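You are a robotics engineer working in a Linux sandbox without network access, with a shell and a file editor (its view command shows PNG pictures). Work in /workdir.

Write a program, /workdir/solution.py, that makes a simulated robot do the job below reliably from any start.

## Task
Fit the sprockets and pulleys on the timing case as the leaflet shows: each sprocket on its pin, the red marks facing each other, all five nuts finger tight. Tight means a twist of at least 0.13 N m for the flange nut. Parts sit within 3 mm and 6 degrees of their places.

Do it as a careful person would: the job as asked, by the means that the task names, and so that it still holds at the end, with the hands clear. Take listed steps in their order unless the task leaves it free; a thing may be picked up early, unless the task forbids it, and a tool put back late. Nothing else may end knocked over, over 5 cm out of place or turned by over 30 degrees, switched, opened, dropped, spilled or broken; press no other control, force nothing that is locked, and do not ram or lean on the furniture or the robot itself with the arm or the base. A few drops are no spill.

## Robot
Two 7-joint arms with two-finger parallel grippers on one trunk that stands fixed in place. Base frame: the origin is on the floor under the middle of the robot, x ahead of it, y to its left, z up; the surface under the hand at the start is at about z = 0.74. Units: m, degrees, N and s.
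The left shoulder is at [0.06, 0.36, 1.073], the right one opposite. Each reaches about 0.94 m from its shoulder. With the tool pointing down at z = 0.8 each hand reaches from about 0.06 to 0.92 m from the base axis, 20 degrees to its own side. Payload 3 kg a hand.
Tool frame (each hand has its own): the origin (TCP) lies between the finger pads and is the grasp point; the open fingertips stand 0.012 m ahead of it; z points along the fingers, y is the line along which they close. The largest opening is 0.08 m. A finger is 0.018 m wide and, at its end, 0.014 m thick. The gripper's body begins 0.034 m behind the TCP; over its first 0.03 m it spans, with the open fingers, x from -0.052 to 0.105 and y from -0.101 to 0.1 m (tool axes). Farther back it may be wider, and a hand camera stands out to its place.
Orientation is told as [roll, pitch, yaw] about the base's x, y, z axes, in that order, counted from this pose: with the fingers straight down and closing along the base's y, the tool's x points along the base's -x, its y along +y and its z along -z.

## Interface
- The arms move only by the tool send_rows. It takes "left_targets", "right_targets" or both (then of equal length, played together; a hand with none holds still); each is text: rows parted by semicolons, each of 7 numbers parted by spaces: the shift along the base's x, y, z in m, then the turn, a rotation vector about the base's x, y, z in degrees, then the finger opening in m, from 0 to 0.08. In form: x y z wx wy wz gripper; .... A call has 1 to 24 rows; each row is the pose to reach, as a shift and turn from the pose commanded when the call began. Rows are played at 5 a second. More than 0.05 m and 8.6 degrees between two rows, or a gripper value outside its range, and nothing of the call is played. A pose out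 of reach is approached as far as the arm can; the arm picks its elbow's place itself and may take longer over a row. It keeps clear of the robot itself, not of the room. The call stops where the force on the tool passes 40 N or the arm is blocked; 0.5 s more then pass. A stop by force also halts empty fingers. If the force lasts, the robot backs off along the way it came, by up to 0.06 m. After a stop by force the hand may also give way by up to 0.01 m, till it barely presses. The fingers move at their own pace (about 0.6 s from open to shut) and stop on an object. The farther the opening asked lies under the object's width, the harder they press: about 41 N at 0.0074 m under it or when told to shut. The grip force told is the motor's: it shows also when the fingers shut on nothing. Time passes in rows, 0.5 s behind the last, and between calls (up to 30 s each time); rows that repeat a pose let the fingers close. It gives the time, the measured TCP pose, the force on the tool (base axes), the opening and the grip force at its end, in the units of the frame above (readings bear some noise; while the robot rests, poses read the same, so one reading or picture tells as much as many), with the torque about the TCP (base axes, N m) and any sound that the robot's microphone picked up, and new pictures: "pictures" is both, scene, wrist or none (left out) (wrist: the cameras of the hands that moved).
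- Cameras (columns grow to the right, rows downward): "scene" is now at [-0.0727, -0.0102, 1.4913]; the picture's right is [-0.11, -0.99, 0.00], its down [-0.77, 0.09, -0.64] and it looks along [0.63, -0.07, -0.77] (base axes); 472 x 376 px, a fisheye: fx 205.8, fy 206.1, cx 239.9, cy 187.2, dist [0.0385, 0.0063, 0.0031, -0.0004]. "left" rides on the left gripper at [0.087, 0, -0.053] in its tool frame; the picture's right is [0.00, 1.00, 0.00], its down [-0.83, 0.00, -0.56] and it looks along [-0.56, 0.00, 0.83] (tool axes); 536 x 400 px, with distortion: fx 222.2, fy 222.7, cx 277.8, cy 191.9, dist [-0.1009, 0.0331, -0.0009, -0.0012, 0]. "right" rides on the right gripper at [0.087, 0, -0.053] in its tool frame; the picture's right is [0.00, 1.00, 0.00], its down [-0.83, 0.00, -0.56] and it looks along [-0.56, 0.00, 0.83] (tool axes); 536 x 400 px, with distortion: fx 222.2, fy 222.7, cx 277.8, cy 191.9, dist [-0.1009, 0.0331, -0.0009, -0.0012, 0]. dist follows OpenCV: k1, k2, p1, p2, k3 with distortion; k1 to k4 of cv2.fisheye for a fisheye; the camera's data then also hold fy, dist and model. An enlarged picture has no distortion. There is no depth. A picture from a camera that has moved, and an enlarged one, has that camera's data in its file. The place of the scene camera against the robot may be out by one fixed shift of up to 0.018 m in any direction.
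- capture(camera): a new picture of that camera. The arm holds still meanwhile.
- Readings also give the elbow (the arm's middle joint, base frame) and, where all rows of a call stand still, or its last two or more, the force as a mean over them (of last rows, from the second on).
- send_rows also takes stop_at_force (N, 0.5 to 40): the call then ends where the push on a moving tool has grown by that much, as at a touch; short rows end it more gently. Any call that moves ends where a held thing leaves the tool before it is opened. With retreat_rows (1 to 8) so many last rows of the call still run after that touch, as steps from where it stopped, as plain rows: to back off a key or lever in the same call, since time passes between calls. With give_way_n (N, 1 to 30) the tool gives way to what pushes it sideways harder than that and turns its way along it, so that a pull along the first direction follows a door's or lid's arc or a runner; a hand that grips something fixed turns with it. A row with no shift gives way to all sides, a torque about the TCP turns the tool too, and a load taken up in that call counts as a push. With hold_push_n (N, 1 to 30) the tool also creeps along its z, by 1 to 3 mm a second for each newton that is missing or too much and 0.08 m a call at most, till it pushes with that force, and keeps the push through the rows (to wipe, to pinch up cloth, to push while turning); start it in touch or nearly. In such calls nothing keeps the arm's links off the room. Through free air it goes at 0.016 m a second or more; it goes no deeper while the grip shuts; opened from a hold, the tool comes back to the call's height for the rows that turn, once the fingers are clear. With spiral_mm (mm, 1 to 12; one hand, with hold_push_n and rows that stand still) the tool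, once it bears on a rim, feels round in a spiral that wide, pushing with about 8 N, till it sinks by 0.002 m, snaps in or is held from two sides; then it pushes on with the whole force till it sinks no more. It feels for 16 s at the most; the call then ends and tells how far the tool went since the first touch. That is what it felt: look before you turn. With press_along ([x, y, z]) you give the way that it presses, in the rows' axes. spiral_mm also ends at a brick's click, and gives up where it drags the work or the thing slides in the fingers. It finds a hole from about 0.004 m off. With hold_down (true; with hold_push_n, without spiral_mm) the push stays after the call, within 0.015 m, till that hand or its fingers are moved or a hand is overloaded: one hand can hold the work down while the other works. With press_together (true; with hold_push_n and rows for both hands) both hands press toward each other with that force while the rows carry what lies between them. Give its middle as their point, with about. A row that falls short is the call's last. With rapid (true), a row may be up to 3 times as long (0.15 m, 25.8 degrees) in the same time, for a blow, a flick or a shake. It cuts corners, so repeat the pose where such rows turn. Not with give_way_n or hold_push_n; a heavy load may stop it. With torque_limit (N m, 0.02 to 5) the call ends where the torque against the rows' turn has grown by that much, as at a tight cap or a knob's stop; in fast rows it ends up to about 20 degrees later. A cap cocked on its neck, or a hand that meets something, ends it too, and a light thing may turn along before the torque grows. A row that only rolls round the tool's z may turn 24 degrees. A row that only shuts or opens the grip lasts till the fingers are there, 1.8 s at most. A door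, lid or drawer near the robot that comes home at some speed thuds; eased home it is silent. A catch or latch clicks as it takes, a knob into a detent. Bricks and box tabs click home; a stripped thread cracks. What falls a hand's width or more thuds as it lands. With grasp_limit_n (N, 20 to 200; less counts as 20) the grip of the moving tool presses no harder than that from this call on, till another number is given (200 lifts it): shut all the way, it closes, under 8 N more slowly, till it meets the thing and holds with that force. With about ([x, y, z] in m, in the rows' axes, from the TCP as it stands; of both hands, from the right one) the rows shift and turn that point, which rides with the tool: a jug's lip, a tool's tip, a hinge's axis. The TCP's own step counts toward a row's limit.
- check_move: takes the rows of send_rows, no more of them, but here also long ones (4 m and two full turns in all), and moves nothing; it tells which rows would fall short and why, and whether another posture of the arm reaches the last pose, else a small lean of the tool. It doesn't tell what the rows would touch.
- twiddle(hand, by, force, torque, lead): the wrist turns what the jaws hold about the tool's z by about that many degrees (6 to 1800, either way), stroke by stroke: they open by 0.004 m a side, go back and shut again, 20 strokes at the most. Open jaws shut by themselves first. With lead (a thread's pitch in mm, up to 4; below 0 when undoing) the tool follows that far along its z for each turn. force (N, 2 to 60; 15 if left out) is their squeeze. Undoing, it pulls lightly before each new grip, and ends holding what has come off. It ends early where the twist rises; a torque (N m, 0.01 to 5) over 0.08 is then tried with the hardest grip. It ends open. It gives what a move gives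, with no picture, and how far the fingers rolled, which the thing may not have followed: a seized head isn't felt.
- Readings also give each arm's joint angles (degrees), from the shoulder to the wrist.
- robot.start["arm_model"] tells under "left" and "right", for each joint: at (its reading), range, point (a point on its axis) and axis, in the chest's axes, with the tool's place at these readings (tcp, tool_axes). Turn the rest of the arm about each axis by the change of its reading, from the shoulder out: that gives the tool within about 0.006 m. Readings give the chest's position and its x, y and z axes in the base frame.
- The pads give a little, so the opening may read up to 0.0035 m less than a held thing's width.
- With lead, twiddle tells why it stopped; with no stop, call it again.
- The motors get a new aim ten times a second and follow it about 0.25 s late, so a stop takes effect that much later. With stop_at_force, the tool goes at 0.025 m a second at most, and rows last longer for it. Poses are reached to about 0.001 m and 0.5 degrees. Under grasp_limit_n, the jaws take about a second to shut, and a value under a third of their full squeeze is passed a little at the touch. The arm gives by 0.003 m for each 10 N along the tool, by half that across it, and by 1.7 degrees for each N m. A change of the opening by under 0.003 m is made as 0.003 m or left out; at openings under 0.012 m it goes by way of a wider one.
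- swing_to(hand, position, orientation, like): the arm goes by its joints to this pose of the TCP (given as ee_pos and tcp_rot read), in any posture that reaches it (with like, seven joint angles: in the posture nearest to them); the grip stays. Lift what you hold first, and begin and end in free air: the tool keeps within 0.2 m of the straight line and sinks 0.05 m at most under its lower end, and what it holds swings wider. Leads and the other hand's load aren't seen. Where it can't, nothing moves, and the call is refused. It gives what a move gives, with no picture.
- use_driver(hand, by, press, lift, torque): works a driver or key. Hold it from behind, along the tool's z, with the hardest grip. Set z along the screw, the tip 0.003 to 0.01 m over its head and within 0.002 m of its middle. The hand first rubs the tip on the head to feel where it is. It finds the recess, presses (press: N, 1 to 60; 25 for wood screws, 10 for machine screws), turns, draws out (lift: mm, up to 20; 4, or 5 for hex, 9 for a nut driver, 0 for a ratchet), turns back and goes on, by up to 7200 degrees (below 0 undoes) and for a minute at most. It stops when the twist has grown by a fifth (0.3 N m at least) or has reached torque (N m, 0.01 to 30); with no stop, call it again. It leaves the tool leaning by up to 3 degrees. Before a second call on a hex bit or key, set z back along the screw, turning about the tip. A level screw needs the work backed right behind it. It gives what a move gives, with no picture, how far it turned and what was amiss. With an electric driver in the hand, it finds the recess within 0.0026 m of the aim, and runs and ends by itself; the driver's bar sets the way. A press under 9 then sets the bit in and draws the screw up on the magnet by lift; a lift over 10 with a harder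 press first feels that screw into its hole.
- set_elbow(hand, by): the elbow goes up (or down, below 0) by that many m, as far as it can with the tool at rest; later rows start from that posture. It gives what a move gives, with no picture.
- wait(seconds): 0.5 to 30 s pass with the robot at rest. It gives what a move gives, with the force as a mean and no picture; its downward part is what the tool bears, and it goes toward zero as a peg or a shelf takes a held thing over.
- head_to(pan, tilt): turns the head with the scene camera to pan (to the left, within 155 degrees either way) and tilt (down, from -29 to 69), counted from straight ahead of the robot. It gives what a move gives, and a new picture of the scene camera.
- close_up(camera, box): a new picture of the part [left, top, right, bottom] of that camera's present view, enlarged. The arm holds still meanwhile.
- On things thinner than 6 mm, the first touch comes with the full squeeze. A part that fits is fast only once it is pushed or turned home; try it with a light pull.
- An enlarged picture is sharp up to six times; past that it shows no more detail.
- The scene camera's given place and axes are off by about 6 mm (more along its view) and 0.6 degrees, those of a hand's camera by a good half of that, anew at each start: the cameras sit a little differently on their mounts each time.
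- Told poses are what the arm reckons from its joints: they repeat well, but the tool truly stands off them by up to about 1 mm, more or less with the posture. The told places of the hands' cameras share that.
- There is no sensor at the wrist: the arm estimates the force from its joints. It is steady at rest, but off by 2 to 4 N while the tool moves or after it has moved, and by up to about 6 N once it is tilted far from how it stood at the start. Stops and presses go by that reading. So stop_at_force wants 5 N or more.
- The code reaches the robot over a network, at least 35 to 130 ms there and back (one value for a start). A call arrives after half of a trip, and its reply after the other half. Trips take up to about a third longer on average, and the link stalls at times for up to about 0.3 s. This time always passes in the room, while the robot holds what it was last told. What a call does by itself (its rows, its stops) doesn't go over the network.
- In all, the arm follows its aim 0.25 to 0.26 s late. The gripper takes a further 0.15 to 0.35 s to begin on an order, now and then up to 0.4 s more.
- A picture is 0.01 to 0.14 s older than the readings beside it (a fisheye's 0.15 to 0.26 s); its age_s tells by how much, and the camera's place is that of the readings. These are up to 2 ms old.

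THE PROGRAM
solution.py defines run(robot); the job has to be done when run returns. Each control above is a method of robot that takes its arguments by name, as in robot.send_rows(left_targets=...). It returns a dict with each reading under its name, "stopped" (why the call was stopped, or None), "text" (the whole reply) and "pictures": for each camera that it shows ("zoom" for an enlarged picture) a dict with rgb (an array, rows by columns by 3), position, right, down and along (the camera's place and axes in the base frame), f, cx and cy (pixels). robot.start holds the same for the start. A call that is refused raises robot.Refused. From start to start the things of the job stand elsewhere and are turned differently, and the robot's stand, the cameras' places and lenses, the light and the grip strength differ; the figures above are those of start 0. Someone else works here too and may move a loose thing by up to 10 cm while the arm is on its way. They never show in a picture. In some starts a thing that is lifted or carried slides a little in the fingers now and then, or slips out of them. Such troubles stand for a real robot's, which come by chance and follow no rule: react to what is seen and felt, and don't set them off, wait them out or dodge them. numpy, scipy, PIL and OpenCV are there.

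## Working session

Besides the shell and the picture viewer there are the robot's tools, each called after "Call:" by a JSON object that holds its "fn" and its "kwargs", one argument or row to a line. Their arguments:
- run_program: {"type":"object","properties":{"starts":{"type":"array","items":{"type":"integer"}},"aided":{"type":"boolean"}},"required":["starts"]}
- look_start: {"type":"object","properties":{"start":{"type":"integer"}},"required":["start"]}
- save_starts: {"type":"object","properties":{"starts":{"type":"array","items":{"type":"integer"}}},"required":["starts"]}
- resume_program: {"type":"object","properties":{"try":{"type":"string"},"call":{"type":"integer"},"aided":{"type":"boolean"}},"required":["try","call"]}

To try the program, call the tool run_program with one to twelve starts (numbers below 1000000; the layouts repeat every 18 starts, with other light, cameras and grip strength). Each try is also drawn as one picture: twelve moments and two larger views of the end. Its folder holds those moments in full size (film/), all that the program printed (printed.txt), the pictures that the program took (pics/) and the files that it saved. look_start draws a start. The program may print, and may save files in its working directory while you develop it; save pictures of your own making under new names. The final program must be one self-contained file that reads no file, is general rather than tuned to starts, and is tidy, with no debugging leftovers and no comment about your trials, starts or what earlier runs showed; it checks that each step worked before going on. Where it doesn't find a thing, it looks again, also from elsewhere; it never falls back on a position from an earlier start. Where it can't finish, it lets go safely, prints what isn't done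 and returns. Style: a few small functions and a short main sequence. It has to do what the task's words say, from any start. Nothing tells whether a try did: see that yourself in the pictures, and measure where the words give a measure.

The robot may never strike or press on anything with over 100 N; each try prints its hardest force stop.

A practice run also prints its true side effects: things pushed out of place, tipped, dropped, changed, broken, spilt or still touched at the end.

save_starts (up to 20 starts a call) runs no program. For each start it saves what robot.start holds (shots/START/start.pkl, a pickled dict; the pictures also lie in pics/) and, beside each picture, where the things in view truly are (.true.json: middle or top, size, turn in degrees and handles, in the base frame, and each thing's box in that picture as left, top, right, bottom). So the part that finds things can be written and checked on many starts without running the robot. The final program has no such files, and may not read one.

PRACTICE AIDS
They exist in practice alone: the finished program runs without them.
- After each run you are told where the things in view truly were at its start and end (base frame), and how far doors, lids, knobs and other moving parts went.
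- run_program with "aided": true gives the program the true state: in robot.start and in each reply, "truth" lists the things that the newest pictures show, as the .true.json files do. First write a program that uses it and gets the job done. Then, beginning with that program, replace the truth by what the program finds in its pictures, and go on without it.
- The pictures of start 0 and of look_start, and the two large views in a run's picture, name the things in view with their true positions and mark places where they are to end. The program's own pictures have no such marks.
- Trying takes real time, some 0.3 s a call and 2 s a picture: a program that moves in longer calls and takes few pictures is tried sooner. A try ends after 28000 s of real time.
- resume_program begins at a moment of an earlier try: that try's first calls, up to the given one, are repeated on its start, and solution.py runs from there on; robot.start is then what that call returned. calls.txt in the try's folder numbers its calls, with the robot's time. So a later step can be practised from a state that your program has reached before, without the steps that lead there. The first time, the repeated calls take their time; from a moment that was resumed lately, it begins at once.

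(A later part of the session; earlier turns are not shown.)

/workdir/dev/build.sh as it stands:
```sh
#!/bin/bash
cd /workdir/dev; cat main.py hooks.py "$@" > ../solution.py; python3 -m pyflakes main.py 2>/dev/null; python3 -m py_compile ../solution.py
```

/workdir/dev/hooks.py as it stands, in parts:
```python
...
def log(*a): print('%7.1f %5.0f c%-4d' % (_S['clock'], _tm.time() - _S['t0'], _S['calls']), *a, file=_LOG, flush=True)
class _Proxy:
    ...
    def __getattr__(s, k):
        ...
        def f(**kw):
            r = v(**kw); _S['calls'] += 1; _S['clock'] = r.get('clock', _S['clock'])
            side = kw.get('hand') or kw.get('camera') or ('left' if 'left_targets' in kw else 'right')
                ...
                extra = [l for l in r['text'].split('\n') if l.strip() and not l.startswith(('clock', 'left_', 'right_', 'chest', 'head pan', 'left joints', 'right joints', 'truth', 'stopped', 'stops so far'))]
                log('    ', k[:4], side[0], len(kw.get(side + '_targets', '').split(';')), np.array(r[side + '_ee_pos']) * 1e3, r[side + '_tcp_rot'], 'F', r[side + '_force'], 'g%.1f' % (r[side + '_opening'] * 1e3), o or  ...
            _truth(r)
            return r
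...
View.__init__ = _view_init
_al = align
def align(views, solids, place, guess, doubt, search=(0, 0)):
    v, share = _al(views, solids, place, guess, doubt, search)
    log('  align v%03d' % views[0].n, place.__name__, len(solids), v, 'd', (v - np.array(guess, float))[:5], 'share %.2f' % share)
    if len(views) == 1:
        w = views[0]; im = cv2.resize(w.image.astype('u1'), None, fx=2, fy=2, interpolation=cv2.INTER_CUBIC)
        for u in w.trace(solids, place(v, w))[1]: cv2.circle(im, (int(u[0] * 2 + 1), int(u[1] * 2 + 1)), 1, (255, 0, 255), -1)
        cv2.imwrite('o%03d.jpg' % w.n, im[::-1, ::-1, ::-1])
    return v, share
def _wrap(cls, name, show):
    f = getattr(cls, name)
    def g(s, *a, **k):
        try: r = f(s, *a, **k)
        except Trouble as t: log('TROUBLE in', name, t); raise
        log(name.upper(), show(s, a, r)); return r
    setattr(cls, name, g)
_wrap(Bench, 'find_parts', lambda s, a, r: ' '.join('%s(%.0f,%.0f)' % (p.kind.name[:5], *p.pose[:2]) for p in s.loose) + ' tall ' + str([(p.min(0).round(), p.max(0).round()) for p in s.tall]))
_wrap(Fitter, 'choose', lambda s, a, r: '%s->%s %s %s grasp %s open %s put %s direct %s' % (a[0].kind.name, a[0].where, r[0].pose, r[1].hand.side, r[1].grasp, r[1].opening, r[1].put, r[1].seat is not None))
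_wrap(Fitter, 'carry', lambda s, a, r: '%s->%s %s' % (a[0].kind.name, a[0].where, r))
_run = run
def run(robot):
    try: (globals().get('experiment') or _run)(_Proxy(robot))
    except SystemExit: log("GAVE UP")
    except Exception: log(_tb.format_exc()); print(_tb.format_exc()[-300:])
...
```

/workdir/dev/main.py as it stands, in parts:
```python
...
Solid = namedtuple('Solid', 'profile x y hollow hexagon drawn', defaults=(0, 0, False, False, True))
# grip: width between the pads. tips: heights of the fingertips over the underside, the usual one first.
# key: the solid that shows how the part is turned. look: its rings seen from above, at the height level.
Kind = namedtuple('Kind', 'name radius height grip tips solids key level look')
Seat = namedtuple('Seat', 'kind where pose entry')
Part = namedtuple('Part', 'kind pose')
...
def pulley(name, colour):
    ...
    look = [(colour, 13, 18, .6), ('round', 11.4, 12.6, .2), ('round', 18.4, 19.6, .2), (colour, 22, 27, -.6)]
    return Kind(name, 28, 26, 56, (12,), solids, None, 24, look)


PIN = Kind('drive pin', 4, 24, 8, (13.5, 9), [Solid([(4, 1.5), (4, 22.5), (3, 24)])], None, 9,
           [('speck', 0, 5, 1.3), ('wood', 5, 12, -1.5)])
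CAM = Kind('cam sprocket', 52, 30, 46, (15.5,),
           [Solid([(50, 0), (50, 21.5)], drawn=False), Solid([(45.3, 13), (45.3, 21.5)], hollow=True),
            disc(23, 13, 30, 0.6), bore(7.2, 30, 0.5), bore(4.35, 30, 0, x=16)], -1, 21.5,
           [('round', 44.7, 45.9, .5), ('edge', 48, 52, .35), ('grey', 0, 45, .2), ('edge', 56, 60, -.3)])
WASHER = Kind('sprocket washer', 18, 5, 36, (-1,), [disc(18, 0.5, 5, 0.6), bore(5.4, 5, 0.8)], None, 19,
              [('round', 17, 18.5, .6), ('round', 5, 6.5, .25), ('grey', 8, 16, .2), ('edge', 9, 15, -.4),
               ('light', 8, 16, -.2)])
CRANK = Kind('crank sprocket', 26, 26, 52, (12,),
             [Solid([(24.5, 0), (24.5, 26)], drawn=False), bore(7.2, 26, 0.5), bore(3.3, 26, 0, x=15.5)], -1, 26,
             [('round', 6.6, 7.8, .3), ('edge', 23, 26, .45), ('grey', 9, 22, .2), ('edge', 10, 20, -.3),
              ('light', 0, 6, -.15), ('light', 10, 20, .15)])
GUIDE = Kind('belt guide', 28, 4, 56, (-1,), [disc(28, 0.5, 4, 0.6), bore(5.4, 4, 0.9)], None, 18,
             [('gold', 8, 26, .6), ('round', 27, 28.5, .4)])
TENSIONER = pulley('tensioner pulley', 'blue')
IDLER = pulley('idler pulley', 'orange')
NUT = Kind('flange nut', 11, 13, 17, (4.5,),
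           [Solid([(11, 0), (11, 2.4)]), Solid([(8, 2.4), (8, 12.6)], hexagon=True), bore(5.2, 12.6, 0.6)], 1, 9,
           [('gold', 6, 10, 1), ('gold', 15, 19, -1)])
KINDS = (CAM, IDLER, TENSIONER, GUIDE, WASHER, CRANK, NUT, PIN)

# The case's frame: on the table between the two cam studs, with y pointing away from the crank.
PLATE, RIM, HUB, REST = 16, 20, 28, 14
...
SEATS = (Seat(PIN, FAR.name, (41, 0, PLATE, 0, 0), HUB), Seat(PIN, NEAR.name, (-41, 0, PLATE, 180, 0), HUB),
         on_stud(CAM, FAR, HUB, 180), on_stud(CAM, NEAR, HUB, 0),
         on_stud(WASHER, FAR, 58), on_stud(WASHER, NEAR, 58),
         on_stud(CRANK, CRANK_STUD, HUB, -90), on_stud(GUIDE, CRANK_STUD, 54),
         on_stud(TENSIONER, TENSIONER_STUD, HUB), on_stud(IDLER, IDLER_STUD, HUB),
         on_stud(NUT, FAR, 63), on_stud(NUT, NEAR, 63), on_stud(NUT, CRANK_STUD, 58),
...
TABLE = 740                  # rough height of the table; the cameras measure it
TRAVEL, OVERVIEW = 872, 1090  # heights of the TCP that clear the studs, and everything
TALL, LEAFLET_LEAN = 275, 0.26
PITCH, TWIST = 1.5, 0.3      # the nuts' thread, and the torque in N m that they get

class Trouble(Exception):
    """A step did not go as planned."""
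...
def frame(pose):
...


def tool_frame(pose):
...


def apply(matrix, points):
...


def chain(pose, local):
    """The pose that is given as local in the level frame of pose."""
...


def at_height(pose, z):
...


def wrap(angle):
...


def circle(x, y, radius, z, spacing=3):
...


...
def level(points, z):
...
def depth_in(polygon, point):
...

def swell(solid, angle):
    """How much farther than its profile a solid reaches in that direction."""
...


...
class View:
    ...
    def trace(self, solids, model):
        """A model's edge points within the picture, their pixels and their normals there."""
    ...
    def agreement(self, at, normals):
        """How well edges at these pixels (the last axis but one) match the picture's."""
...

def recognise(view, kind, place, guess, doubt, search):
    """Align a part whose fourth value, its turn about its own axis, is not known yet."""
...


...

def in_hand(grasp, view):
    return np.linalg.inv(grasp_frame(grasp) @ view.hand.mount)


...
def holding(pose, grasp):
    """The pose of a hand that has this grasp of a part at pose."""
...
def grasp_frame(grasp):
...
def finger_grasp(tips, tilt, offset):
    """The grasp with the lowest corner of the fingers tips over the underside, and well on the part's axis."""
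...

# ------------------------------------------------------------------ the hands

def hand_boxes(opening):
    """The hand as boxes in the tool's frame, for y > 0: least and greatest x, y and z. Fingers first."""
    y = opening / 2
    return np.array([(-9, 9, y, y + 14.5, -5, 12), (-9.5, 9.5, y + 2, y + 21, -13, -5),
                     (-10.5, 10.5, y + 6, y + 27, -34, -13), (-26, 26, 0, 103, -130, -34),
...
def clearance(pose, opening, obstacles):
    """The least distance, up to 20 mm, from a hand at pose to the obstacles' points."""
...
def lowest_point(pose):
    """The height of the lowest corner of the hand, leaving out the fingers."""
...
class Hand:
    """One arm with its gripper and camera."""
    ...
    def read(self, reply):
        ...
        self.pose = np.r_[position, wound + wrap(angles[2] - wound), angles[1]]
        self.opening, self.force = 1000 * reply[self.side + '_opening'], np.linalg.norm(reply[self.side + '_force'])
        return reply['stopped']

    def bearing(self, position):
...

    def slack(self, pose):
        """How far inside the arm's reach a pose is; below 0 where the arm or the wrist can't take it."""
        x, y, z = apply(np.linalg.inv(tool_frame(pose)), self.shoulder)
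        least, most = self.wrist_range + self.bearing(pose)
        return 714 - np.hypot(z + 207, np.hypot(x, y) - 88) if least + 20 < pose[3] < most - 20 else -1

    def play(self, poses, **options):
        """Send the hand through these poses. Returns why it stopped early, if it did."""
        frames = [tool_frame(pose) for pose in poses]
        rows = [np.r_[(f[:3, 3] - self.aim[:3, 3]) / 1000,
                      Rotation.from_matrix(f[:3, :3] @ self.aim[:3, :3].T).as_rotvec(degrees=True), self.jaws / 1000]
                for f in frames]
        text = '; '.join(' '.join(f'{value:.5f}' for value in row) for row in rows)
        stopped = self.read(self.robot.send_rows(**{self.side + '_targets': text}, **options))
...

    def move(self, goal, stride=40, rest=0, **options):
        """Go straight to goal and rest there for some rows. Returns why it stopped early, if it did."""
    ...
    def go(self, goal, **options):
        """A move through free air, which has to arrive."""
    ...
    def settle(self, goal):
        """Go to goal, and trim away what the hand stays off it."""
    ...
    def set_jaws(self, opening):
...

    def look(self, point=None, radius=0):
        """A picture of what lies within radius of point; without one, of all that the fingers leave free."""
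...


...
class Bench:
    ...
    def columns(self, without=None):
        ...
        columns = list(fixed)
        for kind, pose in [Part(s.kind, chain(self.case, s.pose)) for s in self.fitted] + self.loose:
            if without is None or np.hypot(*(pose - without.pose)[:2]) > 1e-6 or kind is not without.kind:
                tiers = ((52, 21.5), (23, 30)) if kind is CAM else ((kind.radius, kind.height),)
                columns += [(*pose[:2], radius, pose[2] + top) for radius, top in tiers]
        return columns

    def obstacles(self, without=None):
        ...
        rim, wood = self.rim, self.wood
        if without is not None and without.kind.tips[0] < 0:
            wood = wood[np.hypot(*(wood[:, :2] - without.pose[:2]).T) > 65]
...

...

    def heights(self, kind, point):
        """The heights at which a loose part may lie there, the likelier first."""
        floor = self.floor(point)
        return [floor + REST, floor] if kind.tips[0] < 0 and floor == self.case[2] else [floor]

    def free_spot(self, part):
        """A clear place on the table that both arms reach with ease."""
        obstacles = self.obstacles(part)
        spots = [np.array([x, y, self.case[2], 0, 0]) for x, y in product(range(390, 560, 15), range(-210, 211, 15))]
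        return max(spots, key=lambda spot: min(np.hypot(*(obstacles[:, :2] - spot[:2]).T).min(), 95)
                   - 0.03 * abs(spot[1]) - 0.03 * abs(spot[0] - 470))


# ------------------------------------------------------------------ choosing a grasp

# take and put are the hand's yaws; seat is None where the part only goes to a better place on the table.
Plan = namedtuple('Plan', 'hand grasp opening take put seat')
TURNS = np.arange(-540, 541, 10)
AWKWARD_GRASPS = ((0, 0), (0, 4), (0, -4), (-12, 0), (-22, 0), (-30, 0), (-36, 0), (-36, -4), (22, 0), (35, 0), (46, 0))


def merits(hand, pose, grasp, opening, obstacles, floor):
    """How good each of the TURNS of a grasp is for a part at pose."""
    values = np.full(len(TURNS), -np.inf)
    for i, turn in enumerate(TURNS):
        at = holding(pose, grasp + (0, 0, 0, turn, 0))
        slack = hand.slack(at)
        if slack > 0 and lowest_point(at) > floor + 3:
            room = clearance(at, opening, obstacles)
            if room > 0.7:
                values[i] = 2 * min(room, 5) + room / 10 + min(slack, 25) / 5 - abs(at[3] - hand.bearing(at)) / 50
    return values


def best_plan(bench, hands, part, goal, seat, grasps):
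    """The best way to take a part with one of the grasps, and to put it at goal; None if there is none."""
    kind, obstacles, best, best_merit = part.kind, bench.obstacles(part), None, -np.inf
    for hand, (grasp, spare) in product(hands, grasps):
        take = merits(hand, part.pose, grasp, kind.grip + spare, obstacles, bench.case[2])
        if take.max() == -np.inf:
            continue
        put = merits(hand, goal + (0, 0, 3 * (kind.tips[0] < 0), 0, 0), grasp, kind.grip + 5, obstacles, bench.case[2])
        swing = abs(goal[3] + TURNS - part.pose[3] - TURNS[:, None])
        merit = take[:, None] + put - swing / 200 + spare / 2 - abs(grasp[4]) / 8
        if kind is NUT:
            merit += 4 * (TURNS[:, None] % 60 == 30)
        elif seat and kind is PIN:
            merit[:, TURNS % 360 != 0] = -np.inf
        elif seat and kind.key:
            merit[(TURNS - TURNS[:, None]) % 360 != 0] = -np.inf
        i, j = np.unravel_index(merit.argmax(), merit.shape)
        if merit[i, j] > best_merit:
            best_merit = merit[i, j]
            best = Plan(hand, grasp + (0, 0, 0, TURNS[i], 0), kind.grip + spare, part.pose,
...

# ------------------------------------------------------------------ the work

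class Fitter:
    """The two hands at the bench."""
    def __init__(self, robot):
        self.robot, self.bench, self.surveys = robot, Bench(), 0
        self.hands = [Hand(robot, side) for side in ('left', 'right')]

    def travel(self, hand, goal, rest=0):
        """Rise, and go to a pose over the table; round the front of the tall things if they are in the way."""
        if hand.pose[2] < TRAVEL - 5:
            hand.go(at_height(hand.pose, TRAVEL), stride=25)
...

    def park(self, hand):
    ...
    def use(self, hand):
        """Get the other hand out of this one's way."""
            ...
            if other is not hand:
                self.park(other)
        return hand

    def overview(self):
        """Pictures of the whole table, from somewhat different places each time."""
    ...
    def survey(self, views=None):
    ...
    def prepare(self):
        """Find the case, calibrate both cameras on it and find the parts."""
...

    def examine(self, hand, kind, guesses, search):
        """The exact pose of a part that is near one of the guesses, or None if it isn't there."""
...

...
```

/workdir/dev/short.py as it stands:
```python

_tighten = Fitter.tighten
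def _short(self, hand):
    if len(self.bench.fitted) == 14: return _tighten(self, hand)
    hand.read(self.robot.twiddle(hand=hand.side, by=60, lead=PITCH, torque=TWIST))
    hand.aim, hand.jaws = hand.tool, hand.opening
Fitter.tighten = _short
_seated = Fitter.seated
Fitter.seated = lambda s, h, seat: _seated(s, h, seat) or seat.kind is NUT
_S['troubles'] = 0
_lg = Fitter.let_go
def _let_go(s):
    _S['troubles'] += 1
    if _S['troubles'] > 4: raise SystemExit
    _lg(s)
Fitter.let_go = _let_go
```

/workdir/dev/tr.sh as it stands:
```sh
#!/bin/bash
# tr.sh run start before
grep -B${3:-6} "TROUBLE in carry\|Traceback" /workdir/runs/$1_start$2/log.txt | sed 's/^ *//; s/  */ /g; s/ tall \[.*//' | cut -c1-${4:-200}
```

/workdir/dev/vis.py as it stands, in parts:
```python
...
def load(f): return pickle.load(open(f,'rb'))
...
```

View /workdir/pics/t.png

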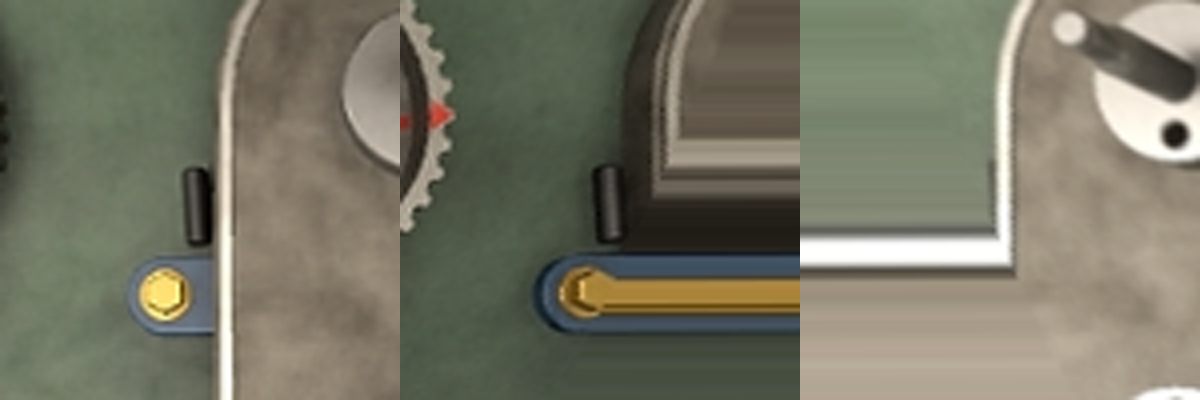

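```bash
cd /workdir/dev; cp main.py main_v1.py; python3 - <<'E'
s=open('main.py').read()
def rep(a,b,n=1):
    global s
    assert s.count(a)>=1, a
    assert n==0 or s.count(a)==n, (s.count(a), a)
    s=s.replace(a,b)
# ---- kinds
rep("""# grip: width between the pads. tips: heights of the fingertips over the underside, the usual one first.
# key: the solid that shows how the part is turned. look: its rings seen from above, at the height level.
Kind = namedtuple('Kind', 'name radius height grip tips solids key level look')
""","""# The fingers close on this width when the hand is turned against the part by turn, or whole periods more.
Side = namedtuple('Side', 'width turn period', defaults=(0, 10))
# sides, tips: where to grip, and how high the fingertips stand over the underside; the usual ones first.
# key: the solid that shows how the part is turned. look: its rings seen from above, at the height level.
# lie: the pose of its solids against the spot that it stands on.
Kind = namedtuple('Kind', 'name radius height sides tips solids key level look lie', defaults=[(0, 0, 0, 0, 0)])
""")
rep("Kind(name, 28, 26, 56, (12,)","Kind(name, 28, 26, [Side(56)], (12,)")
rep("Kind('drive pin', 4, 24, 8, (13.5, 9)","Kind('drive pin', 4, 24, [Side(8)], (13.5, 9)")
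rep("52, 30, 46, (15.5,)","52, 30, [Side(46)], (15.5,)")
rep("18, 5, 36, (-1,)","18, 5, [Side(36)], (-1,)")
rep("26, 26, 52, (12,)","26, 26, [Side(52)], (12,)")
rep("28, 4, 56, (-1,)","28, 4, [Side(56)], (-1,)")
rep("11, 13, 17, (4.5,)","11, 13, [Side(17, 30, 60), Side(17)], (4.5,)")
rep("""KINDS = (CAM, IDLER, TENSIONER, GUIDE, WASHER, CRANK, NUT, PIN)
""","""KINDS, DISCS = (CAM, IDLER, TENSIONER, GUIDE, WASHER, CRANK, NUT, PIN), (WASHER, GUIDE)

LYING_PIN, LYING_NUT, UPTURNED_NUT = FALLEN = (
    PIN._replace(radius=12, height=8, sides=[Side(8, 0, 180), Side(24, 90, 180)], tips=(0.8,),
                 solids=[Solid([(3, 0), (4, 1.5), (4, 22.5), (3, 24)])], lie=(-12, 0, 4, 0, 90)),
    NUT._replace(radius=12, height=22, sides=[Side(21, 0, 180)], tips=(2.5,), key=None, lie=(-1, 0, 11.2, 0, 106)),
    NUT._replace(sides=[Side(22)], tips=(3,), lie=(0, 0, 12.6, 0, 180)))
""")
rep("TRAVEL, OVERVIEW = 872, 1090","TRAVEL, OVERVIEW = 865, 1090")
rep("PITCH, TWIST = 1.5, 0.3      # the nuts' thread, and the torque in N m that they get","PITCH, TWIST = 1.5, 0.3      # the nuts' thread, and the torque in N m that they get")
# ---- recognise
a=s.index('def recognise'); b=s.index('def in_hand')
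s=s[:a]+'''def recognise(views, guess, doubt, search):
    """Align a part that is near guess, whichever way its key is turned. Returns the share, and the part."""
    kind, pose = guess

    def place(values, view):
        return np.linalg.inv(view.camera) @ frame(values) @ frame(kind.lie)

    if kind.key is not None:
        key = kind.solids[kind.key]
        plain = [s for s in kind.solids if s is not key]
        pose, _ = align(views, plain, place, pose, np.multiply(doubt, (1, 1, 1, 0, 1)), search)
        pose = max((pose + (0, 0, 0, turn, 0) for turn in range(0, 60 if key.hexagon else 360, 3)),
                   key=lambda p: sum(view.agreement(*view.trace([key], place(p, view))[1:]) for view in views))
        search = (0, 0)
    pose, share = align(views, kind.solids, place, pose, doubt, search)
    return share, Part(kind, pose)


'''+s[b:]
# ---- hand
rep("""        self.opening, self.force = 1000 * reply[self.side + '_opening'], np.linalg.norm(reply[self.side + '_force'])
""","""        self.opening, self.force = 1000 * reply[self.side + '_opening'], np.linalg.norm(reply[self.side + '_force'])
        self.twist = reply[self.side + '_torque'][2]
""")
a=s.index('    def slack'); b=s.index('    def play')
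s=s[:a]+'''    def slack(self, pose):
        """How far inside the arm's reach a pose is; below 0 where the arm or the wrist can't take it."""
        tool = tool_frame(pose)
        inward = apply(np.linalg.inv(tool), self.shoulder)[:2]
        arm = apply(tool, np.r_[WRIST_OFFSET * inward / np.linalg.norm(inward), -WRIST]) - self.shoulder
        span, out = np.linalg.norm(arm), np.hypot(*arm[:2])
        cosine = (FOREARM ** 2 + span ** 2 - UPPER_ARM ** 2) / (2 * FOREARM * span)
        forearm = np.arctan2(-arm[2], out) + np.arccos(min(cosine, 1))
        bend = np.degrees(np.arctan2(-tool[2, 2], tool[:2, 2] @ arm[:2] / out) - forearm)
        least, most = self.wrist_range + self.bearing(pose)
        return UPPER_ARM + FOREARM - 6 - span if bend > -13 and least + 20 < pose[3] < most - 20 else -1

'''+s[b:]
rep("""# ------------------------------------------------------------------ the hands

""","""# ------------------------------------------------------------------ the hands

UPPER_ARM, FOREARM, WRIST_OFFSET, WRIST = 327, 393, 88, 207


""")
rep("""    def look(self, point=None, radius=0):""","""    def twiddle(self):
        \"\"\"Turn a nut on by up to three turns. Returns why it stopped early, if it did.\"\"\"
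        stopped = self.read(self.robot.twiddle(hand=self.side, by=1080, force=45, torque=TWIST, lead=PITCH))
        self.aim, self.jaws = self.tool, self.opening
        return stopped

    def look(self, point=None, radius=0):""")
# ---- bench
rep("""        for kind, pose in [Part(s.kind, chain(self.case, s.pose)) for s in self.fitted] + self.loose:
            if without is None or np.hypot(*(pose - without.pose)[:2]) > 1e-6 or kind is not without.kind:
                tiers = ((52, 21.5), (23, 30)) if kind is CAM else ((kind.radius, kind.height),)
                columns += [(*pose[:2], radius, pose[2] + top) for radius, top in tiers]
""","""        fitted = [Part(seat.kind, chain(self.case, seat.pose)) for seat in self.fitted]
        for kind, pose in fitted + [part for part in self.loose if part is not without]:
            tiers = ((52, 21.5), (23, 30)) if kind is CAM else ((kind.radius, kind.height),)
            columns += [(*pose[:2], radius, pose[2] + top) for radius, top in tiers]
""")
rep("without.kind.tips[0] < 0","without.kind in DISCS")
a=s.index('    def heights'); b=s.index('# ------------------------------------------------------------------ choosing')
s=s[:a]+'''    def heights(self, kind, point):
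        """The heights at which a loose part may lie there, the likelier first."""
        depth = depth_in(self.rim, point)
        ups = [PLATE] * (depth > 0) + [REST] * (depth <= 0 and kind in DISCS) + [0] * (depth < 15)
        return self.case[2] + np.array(ups + [PLATE] * (-15 < depth <= 0))

    def postures(self, part):
        """The ways in which a part that was sighted there may stand or lie."""
        return [Part(kind, np.r_[part.pose[:2], z, yaw, 0])
                for kind in KINDS + FALLEN if kind.name == part.kind.name for z in self.heights(kind, part.pose)
                for yaw in range(0, 180 if kind is LYING_PIN else 360 if kind is LYING_NUT else 1, 30)]

    def free_spots(self):
        """A few clear places on the table; first those that both arms reach with ease."""
        obstacles = self.obstacles()
        rated = [(min(np.hypot(*(obstacles[:, :2] - (x, y)).T).min(), depth_in(self.top, (x, y)), 110)
                  - 0.06 * abs(y) - 0.06 * abs(x - 480), x, y)
                 for x, y in product(range(390, 640, 20), range(-400, 401, 20))]
        return spread([np.array([x, y, self.case[2], 0, 0]) for _, x, y in sorted(rated, reverse=True)], 4)

    def hidden(self, part, eye, obstacles):
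        """How much of a part's height the obstacles hide from eye."""
        x, y, z = eye - part.pose[:3]
        toward = frame([*part.pose[:3], np.degrees(np.arctan2(y, x)), 0])
        along, aside, up = (apply(np.linalg.inv(toward), obstacles) - (part.kind.radius, 0, 0)).T
        between = (along > 0) & (along < np.hypot(x, y)) & (abs(aside) < part.kind.radius + 3)
        return (up - along * z / np.hypot(x, y))[between].max(initial=0)

    def viewpoints(self, hand, part, yaw):
        """Poses, well apart, from which a hand's camera sees a part; near that yaw if it can be."""
        obstacles, height, rated = self.obstacles(part), TRAVEL - part.pose[2], []
        for turn, tilt in product(range(-180, 181, 30), (0, 18, -20, -35)):
            pose = chain(np.r_[part.pose[:3], yaw + turn], (height * np.tan(np.radians(tilt)), 0, height, 0, tilt))
            if hand.slack(pose) > 0 and clearance(pose, 80, self.walls) > 12:
                eye = (tool_frame(pose) @ hand.mount)[:3, 3]
                rated.append((self.hidden(part, eye, obstacles) + abs(turn) / 30 + abs(tilt) / 5, *eye[:2], *pose))
        return [row[2:] for row in spread(np.array(sorted(rated)).reshape(-1, 8)[:, 1:], 3)]


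'''+s[b:]
rep('''def swell(solid, angle):''','''def spread(points, count):
    """The first few of the points that lie well apart from each other."""
    chosen = []
    for point in points:
        if len(chosen) < count and all(np.hypot(*(point - other)[:2]) > 80 for other in chosen):
            chosen.append(point)
    return chosen


def swell(solid, angle):''')
a=s.index('# ------------------------------------------------------------------ choosing'); b=s.index('# ------------------------------------------------------------------ the work')
s=s[:a]+'''# ------------------------------------------------------------------ choosing a grasp

# take and put are the grasps at the start and at the end; the fingers open by spare beyond the side's width.
Grip = namedtuple('Grip', 'side spare take put')
# seat is None where the part only goes to a better place on the table.
Plan = namedtuple('Plan', 'hand part grip goal seat')
TURNS = np.arange(-540, 541, 10)
AWKWARD = ((0, 0), (0, 4), (0, -4), (-12, 0), (-22, 0), (-30, 0), (-36, 0), (-36, -4), (22, 0), (35, 0), (46, 0))


def carrying_grips(kind, all_tips, stances):
    """Grips that keep the part level, for each stance of the hand: (tilt, offset)."""
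    grasps = [finger_grasp(tips, *stance) for tips, stance in product(all_tips, stances)]
    return [Grip(side, spare, grasp, grasp)
            for side, spare, grasp in product(kind.sides, (5,) if kind is GUIDE else (9, 4), grasps)]


def tipping_grips(kind):
    """Grips that take a fallen part with the hand leaning one way and set it down leaning the other."""
    grips = []
    for start, end in ((-31, 53), (50, -34)) if kind is LYING_PIN else ((-31, 45), (45, -31)):
        take = finger_grasp(kind.tips[0], start, 4.5 * np.sign(start) * (kind is LYING_PIN))
        middle = apply(frame([0, 0, 0, 0, end - start]), (0, 0, kind.height / 2) - take[:3])
        put = np.r_[-middle[:2], max(kind.radius - middle[2], finger_grasp(0.5, end, 0)[2]), 0, end]
        side = Side(kind.sides[0].width, 180 * (start < 0), 360) if kind is LYING_NUT else kind.sides[0]
        grips.append(Grip(side, 7, take, put))
    return grips


def dragging_grips(kind):
    """Shut fingertips on the top of a part."""
    grasps = [finger_grasp(kind.height, 0, offset) for offset in (0, 4, -4)]
    return [Grip(Side(0, 0, 90), 0, grasp, grasp) for grasp in grasps]


def merits(hand, pose, grasp, side, spare, obstacles, floor):
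    """How good each of the TURNS of a grasp is for a part at pose."""
    values = np.full(len(TURNS), -np.inf)
    for i in np.flatnonzero((TURNS - side.turn) % side.period == 0):
        at = holding(pose, grasp + (0, 0, 0, TURNS[i], 0))
        slack = hand.slack(at) if abs(at[3] - hand.bearing(at)) < 220 else -1
        if slack > 0 and lowest_point(at) > floor + 3:
            room = clearance(at, side.width + spare, obstacles)
            if room > 0.7:
                values[i] = 2 * min(room, 5) + room / 10 + min(slack, 25) / 5 - abs(at[3] - hand.bearing(at)) / 50
    return values


def best_plan(bench, hands, part, goal, seat, grips):
    """The best way to take a part with one of the grips, and to put it at goal; None if there is none."""
    kind, obstacles, best, best_merit = part.kind, bench.obstacles(part), None, -np.inf
    for hand, grip in product(hands, grips):
        take = merits(hand, part.pose, grip.take, grip.side, grip.spare, obstacles, bench.case[2])
        if take.max() == -np.inf:
            continue
        put = merits(hand, goal + (0, 0, 3 * (kind in DISCS), 0, 0), grip.put,
                     Side(grip.side.width, 0, 360 if seat and kind is PIN else 10), min(grip.spare + 1, 5),
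                     obstacles, bench.case[2])
        merit = take[:, None] + put - abs(goal[3] + TURNS - part.pose[3] - TURNS[:, None]) / 200
        merit += grip.spare / 2 - abs(grip.take[4]) / 8 + 4 * (grip.side is kind.sides[0])
        if seat and kind in (CAM, CRANK) or grip.side.width == 0:
            merit[(TURNS - TURNS[:, None]) % 360 != 0] = -np.inf
        i, j = np.unravel_index(merit.argmax(), merit.shape)
        if merit[i, j] > best_merit:
            turn, best_merit = np.array([0, 0, 0, TURNS[i], 0]), merit[i, j]
            best = Plan(hand, part, grip._replace(take=grip.take + turn, put=grip.put + turn),
                        goal + (0, 0, 0, TURNS[j] - TURNS[i], 0), seat)
    return best


def options(bench, part, seat):
    """(goal, seat, grips) for what can be done with a part, the most direct first."""
    kind = part.kind
    if kind not in FALLEN:
        yield chain(bench.case, seat.pose), seat, carrying_grips(kind, kind.tips[:1], [(0, -3 * (kind is PIN))])
    spots = bench.free_spots()
    if kind in FALLEN:
        yield from ((spot, None, tipping_grips(kind)) for spot in spots + [part.pose])
    yield from ((spot, None, carrying_grips(kind, kind.tips, AWKWARD)) for spot in spots[:2])
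    if kind is LYING_PIN:
        yield from ((chain(part.pose, (way, 0, 0, 0, 0)), None, dragging_grips(kind)) for way in (25, -25))


def make_plan(bench, hands, part, seat):
    plans = (best_plan(bench, hands, part, *option) for option in options(bench, part, seat))
    return next((plan for plan in plans if plan), None)


'''+s[b:]
rep("        if hand.pose[2] < TRAVEL - 5:","        if hand.pose[2] < TRAVEL - 4:")
rep("""        self.hands = [Hand(robot, side) for side in ('left', 'right')]
""","""        self.hands = [Hand(robot, side) for side in ('left', 'right')]
        self.busy = self.hands[0]
""")
rep("""                self.park(other)
        return hand
""","""                self.park(other)
        self.busy = hand
        return hand
""")
a=s.index('    def examine')
s=s[:a]+'''    def locate(self, hand, part, yaw, guesses, doubt, search):
        """The guess that the camera bears out, made exact. Looks from elsewhere too unless it is plain."""
        views, shift = [], (0, 0, hand.case[2] - self.bench.case[2], 0, 0)
        for pose in self.bench.viewpoints(hand, part, yaw):
            self.travel(self.use(hand), pose, rest=3)
            views = views[-1:] + [hand.look(part.pose[:3] + (0, 0, part.kind.height / 2), part.kind.radius + 24)]
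            share, found = max((recognise(views, Part(kind, at + shift), doubt, search) for kind, at in guesses),
                               key=lambda fit: fit[0])
            if share > 0.38 and len(views) > 1 or share > 0.55 and found.kind not in FALLEN:
                return found
        return None

    def examine(self, hand, part, yaw):
        """Have a close look at a loose part, and note how it truly lies."""
        found = self.locate(hand, part, yaw, self.bench.postures(part), (9, 9, 0, 10, 0), (18, 18))
        if found is None:
            self.bench.misses.append(part)
            raise Trouble('it is not where it was seen')
        self.bench.loose = [found if other is part else other for other in self.bench.loose]
        return found

    def inspect(self, seat):
        """The part on this seat, home or not; None if there is none."""
        hand, kind = self.busy, seat.kind
        home = Part(kind, at_height(chain(hand.case, seat.pose), self.bench.case[2] + seat.pose[2]))
        guesses = [Part(kind, home.pose + (0, 0, up, 0, 0)) for up in range(0, seat.entry - seat.pose[2] + 1, 5)]
        return self.locate(hand, home, hand.pose[3], guesses, (.4, .4, 2.5, 5, 0), (0, 0))

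    def is_home(self, part, seat):
        error = part.pose - chain(self.busy.case, seat.pose)
        return abs(error[2]) < 2.2 and (part.kind not in (CAM, CRANK) or abs(wrap(error[3])) < 5.5)

    def choose(self, seat):
        """Look at the loose parts for this seat, the nearest first, until there is a plan for one."""
        bench, goal = self.bench, chain(self.bench.case, seat.pose)
        parts = [part for part in bench.loose if part.kind.name == seat.kind.name]
        for part in sorted(parts, key=lambda p: np.hypot(*(p.pose - goal)[:2])):
            plan = make_plan(bench, self.hands, part, seat)
            hand = plan.hand if plan else min(self.hands, key=lambda h: np.linalg.norm(h.shoulder - part.pose[:3]))
            part = self.examine(hand, part, holding(part.pose, plan.grip.take)[3] if plan else hand.bearing(part.pose))
            plan = make_plan(bench, self.hands, part, seat)
            if plan and plan.hand is not hand:
                part = self.examine(plan.hand, part, holding(part.pose, plan.grip.take)[3])
                plan = make_plan(bench, [plan.hand], part, seat)
            if plan:
                return plan
        raise Trouble('none can be gripped where it is' if parts else 'none is to be seen')

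    def reach(self, plan):
        """Bring the fingers down round the part, or onto it. Returns how much higher than planned they are."""
        hand, (kind, pose), grip = self.use(plan.hand), plan.part, plan.grip
        goal = holding(pose, grip.take)
        hand.jaws = grip.side.width + grip.spare
        self.travel(hand, at_height(goal, TRAVEL))
        hand.settle(at_height(goal, goal[2] + kind.height - min(kind.tips) + 5))
        hand.move(goal, stride=5, rest=2, stop_at_force=10)
        if hand.pose[2] > goal[2] + 3:
            raise Trouble('the fingers met something on the way down')
        if hand.pose[2] > goal[2] + 0.6:
            hand.move(at_height(goal, hand.pose[2] + 0.2), rest=1)
        return hand.pose[2] - goal[2]

    def pick(self, plan):
        hand, grasp = plan.hand, plan.grip.take + (0, 0, self.reach(plan), 0, 0)
        if hand.set_jaws(0) or not -4 < hand.opening - plan.grip.side.width < 2.5:
            raise Trouble('the fingers did not get hold of it')
        hand.load = (plan.part.kind, grasp)
        self.bench.loose = [part for part in self.bench.loose if part is not plan.part]
        hand.go(at_height(hand.pose, TRAVEL), stride=20)

    def drag(self, plan):
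        """Draw a part that the fingers can't get round out of its corner, with their tips pressed on it."""
        hand = plan.hand
        self.reach(plan)
        hand.play([hand.pose] * 8, hold_push_n=7)
        hand.move(at_height(holding(plan.goal, plan.grip.put), hand.pose[2]), stride=2, hold_push_n=7)
        hand.go(at_height(hand.pose, TRAVEL), stride=20)
        self.bench.loose = [p._replace(pose=plan.goal) if p is plan.part else p for p in self.bench.loose]

    def held(self, hand):
        """The grasp that the hand has of its load now."""
        kind, grasp = hand.load
        if hand.opening < 3:
            raise Trouble('it slipped out of the fingers')
        middle = apply(hand.tool @ np.linalg.inv(grasp_frame(grasp)), (0, 0, kind.height / 2))
        view, doubt = hand.look(middle, kind.radius + 14), (1, .3, .5, 3 * (kind.key is not None), 1)
        seen, share = max((align([view], kind.solids, in_hand, grasp + (0, 0, slid, 0, 0), doubt, search=(0, 3))
                           for slid in (0, 4, 8)), key=lambda fit: fit[1] - 0.012 * abs(fit[0][2] - grasp[2]))
        return np.r_[seen[:4], grasp[4]] if share > 0.3 else grasp

    def insert(self, plan):
        """Lower the load onto its seat as far as it goes, feeling round wherever it catches."""
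        hand, seat = plan.hand, plan.seat
        pose = np.r_[chain(hand.case, seat.pose)[:3], plan.goal[3:]]
        self.travel(hand, at_height(holding(pose, hand.load[1]), TRAVEL), rest=2)
        grasp = self.held(hand)
        goal = holding(pose, grasp)
        entry = goal[2] + seat.entry - seat.pose[2]
        home = entry - 1.3 if seat.kind is NUT else goal[2] + max(0, 12 - grasp[2]) * (seat.kind is WASHER)
        hand.settle(at_height(goal, entry + 4))
        for _ in range(3):
            hand.move(at_height(goal, home - 2), stride=5, rest=1, stop_at_force=8 if seat.kind is NUT else 14)
            caught = hand.pose[2]
            if caught < home + 1.7 and seat.kind is not NUT:
                break
            hand.play([hand.pose] * 2, hold_push_n=8, spiral_mm=3)
            goal[:2] = hand.pose[:2]
            if seat.kind is NUT or hand.pose[2] > caught - 1.5:
                break
        if hand.pose[2] > max(entry - 3.5, home + 3.5):
            raise Trouble('it does not go on')

    def resists(self, hand):
        """Whether the nut between the fingers withstands a further turn."""
        sixth = np.array([0, 0, 0, 60, 0])
        if hand.slack(hand.pose - sixth) < 0:
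            hand.go(hand.pose + sixth)
        hand.set_jaws(0)
        for _ in range(20):
            if hand.move(hand.pose - sixth / 20, rest=1) or hand.twist > 0.25:
                break
        return hand.twist > 0.25

    def tighten(self, hand):
        hand.load = None
        for count in range(4):
            if (hand.twiddle() or count >= 2) and self.resists(hand):
                return
        raise Trouble('it does not come tight')

    def release(self, hand):
        hand.load = None
        hand.set_jaws(min(80, hand.opening + 7))
        hand.go(at_height(hand.pose, max(hand.pose[2], TRAVEL)), stride=20)

    def set_down(self, hand, spot, grasp):
        """Put the hand's load on the table."""
        kind, goal = hand.load[0], holding(spot, grasp)
        self.travel(hand, at_height(goal, TRAVEL))
        hand.go(at_height(goal, goal[2] + 14), stride=25)
        hand.move(at_height(goal, goal[2] - 3), stride=2, rest=1, stop_at_force=6)
        self.release(hand)
        self.bench.loose.append(Part(kind, spot))

    def let_go(self):
        """Empty the hand, putting what it still holds on a free spot."""
        hand = self.busy
        with suppress(Trouble, self.robot.Refused):
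            if hand.load and hand.opening > 3:
                spot, grasp = self.bench.free_spots()[0], hand.load[1]
                self.set_down(hand, spot + (0, 0, 0, hand.bearing(spot) - grasp[3], 0), grasp)
        with suppress(Trouble, self.robot.Refused):
            self.release(hand)

    def fetch(self, seat, started):
        """Take up a part for this seat. One that is badly placed is first moved, or stood up."""
        for _ in range(6):
            plan = make_plan(self.bench, [self.busy], started, seat) if started else self.choose(seat)
            if plan is None:
                break
            if plan.grip.side.width == 0:
                self.drag(plan)
                continue
            self.pick(plan)
            if plan.seat:
                return plan
            self.set_down(plan.hand, plan.goal, plan.grip.put)
            started = None
        raise Trouble('no good grip of it is to be had')

    def attempt(self, seat, started):
        """Put a part on this seat. started is the one that is on it already without being home, if any."""
        if started and seat.kind is NUT:
            plan = make_plan(self.bench, [self.busy], started, seat)
            if plan is None or plan.seat is None:
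                raise Trouble('the fingers do not get round it')
            self.reach(plan)
        else:
            plan = self.fetch(seat, started)
            self.insert(plan)
        if seat.kind is NUT:
            self.tighten(plan.hand)
        self.release(plan.hand)

    def fit(self, seat):
        """Work on a seat until the camera shows its part home; after trouble, go on from how things stand."""
        started, completed = None, False
        for count in range(9):
            try:
                if count:
                    started = self.inspect(seat)
                    if started and self.is_home(started, seat) and (completed or seat.kind is not NUT):
                        self.bench.fitted.append(seat)
                        return
                    if started is None:
                        self.survey()
                completed = False
                self.attempt(seat, started)
                completed = True
            except (Trouble, self.robot.Refused) as trouble:
                print(f'{seat.kind.name} at the {seat.where} stud: {trouble}')
                self.let_go()
        raise Trouble('too many attempts')


def run(robot):
    fitter = Fitter(robot)
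    try:
        fitter.prepare()
        for seat in SEATS:
            fitter.fit(seat)
    except (Trouble, robot.Refused) as trouble:
        fitter.let_go()
        missing = [f'{seat.kind.name} ({seat.where})' for seat in SEATS if seat not in fitter.bench.fitted]
        print(f'Stopped: {trouble}. Not fitted: {", ".join(missing)}.')
    for hand in fitter.hands:
        with suppress(Trouble, robot.Refused):
            fitter.park(hand)
'''
open('main.py','w').write(s)

h=open('hooks.py').read()
h=h.replace("'F', r[side + '_force'], 'g%.1f'","'F', r[side + '_force'], 'T', r[side + '_torque'][2], 'g%.1f'")
a=h.index('_al = align'); b=h.index('def _wrap')
h=h[:a]+'''_al = align
def _draw(views, solids, place, v):
    for w in views:
        im = cv2.resize(w.image.astype('u1'), None, fx=2, fy=2, interpolation=cv2.INTER_CUBIC)
        for u in w.trace(solids, place(v, w))[1]: cv2.circle(im, (int(u[0] * 2 + 1), int(u[1] * 2 + 1)), 1, (255, 0, 255), -1)
        cv2.imwrite('o%03d.jpg' % w.n, im[::-1, ::-1, ::-1])
def align(views, solids, place, guess, doubt, search=(0, 0)):
    v, share = _al(views, solids, place, guess, doubt, search)
    if len(views) > 2 or place is in_hand:
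        log('  align v%03d' % views[0].n, place.__name__, len(solids), v, 'd', (v - np.array(guess, float))[:5], 'share %.2f' % share)
        if len(views) == 1 and share > _S.get(('b', views[0].n), -1): _S['b', views[0].n] = share; _draw(views, solids, place, v)
    return v, share
_rec = recognise; _R = []
def recognise(views, guess, doubt, search):
    if _R and _R[0][0][-1] is not views[-1]: _flush()
    r = _rec(views, guess, doubt, search); _R.append((views, guess, r)); return r
def _flush():
    if not _R: return
    views, guess, (share, (kind, pose)) = max(_R, key=lambda q: q[2][0]); by = {}
    for _, g, (sh, p) in _R: k = '%d@%.0f' % (g.kind.lie[4], g.pose[2]); by[k] = max(by.get(k, 0), round(float(sh), 2))
    log('  seen', ','.join('v%03d' % w.n for w in views), kind.name[:5], kind.lie[4], pose, 'd', (pose - guess.pose)[:3], 'share %.2f' % share, by)
    _draw(views, kind.solids, lambda v, w: np.linalg.inv(w.camera) @ frame(v) @ frame(kind.lie), pose); _R.clear()
'''+h[b:]
a=h.index("_wrap(Fitter, 'choose'"); b=h.index('_run = run')
h=h[:a]+'''_wrap(Fitter, 'locate', lambda s, a, r: (_flush(), r is not None)[1])
_wrap(Fitter, 'choose', lambda s, a, r: '%s->%s lie %d %s %s %s take %s put %s goal %s direct %s' % (a[0].kind.name, a[0].where, r.part.kind.lie[4], r.part.pose, r.hand.side, (r.grip.side.width, r.grip.spare), r.grip.take, r.grip.put[[0, 2, 4]], r.goal, r.seat is not None))
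_wrap(Fitter, 'attempt', lambda s, a, r: '%s->%s' % (a[0].kind.name, a[0].where))
_wrap(Fitter, 'is_home', lambda s, a, r: '%s %s' % (r, a[0].pose - chain(s.busy.case, a[1].pose)))
_wrap(Fitter, 'resists', lambda s, a, r: r)
'''+h[b:]
open('hooks.py','w').write(h)
open('short.py','w').write('''

_tighten = Fitter.tighten
def _short(self, hand):
    if len(self.bench.fitted) == 14: return _tighten(self, hand)
    hand.load = None
    hand.read(self.robot.twiddle(hand=hand.side, by=60, lead=PITCH, torque=TWIST))
    hand.aim, hand.jaws = hand.tool, hand.opening
Fitter.tighten = _short
_home = Fitter.is_home
Fitter.is_home = lambda s, part, seat: _home(s, part, seat) or seat.kind is NUT
''')
open('limit.py','w').write('''

_S['troubles'] = 0
_lg = Fitter.let_go
def _let_go(s):
    _S['troubles'] += 1
    if _S['troubles'] > 7: raise SystemExit
    _lg(s)
Fitter.let_go = _let_go
''')
E
sed -i 's/TROUBLE in carry/TROUBLE in attempt/' tr.sh; ./build.sh limit.py; grep -n "tall" ../runs/016_start2/log.txt | sed 's/.*tall//; s/, dtype=float32//g; s/array//g' | cut -c1-250
```

```text
 [(([ 775., -165.]), ([982., 251.])), (([ 831., -610.]), ([1008., -466.]))]
 [(([ 822., -734.]), ([1048., -451.])), (([ 774., -165.]), ([982., 250.])), (([ 830., -606.]), ([1018., -468.]))]
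 [(([ 771., -165.]), ([978., 252.])), (([ 831., -586.]), ([1002., -465.]))]
 [(([ 775., -163.]), ([982., 251.])), (([ 831., -609.]), ([1008., -466.]))]
 [(([ 808., -752.]), ([1090., -422.])), (([ 774., -165.]), ([981., 250.])), (([ 830., -608.]), ([1019., -468.]))]
```

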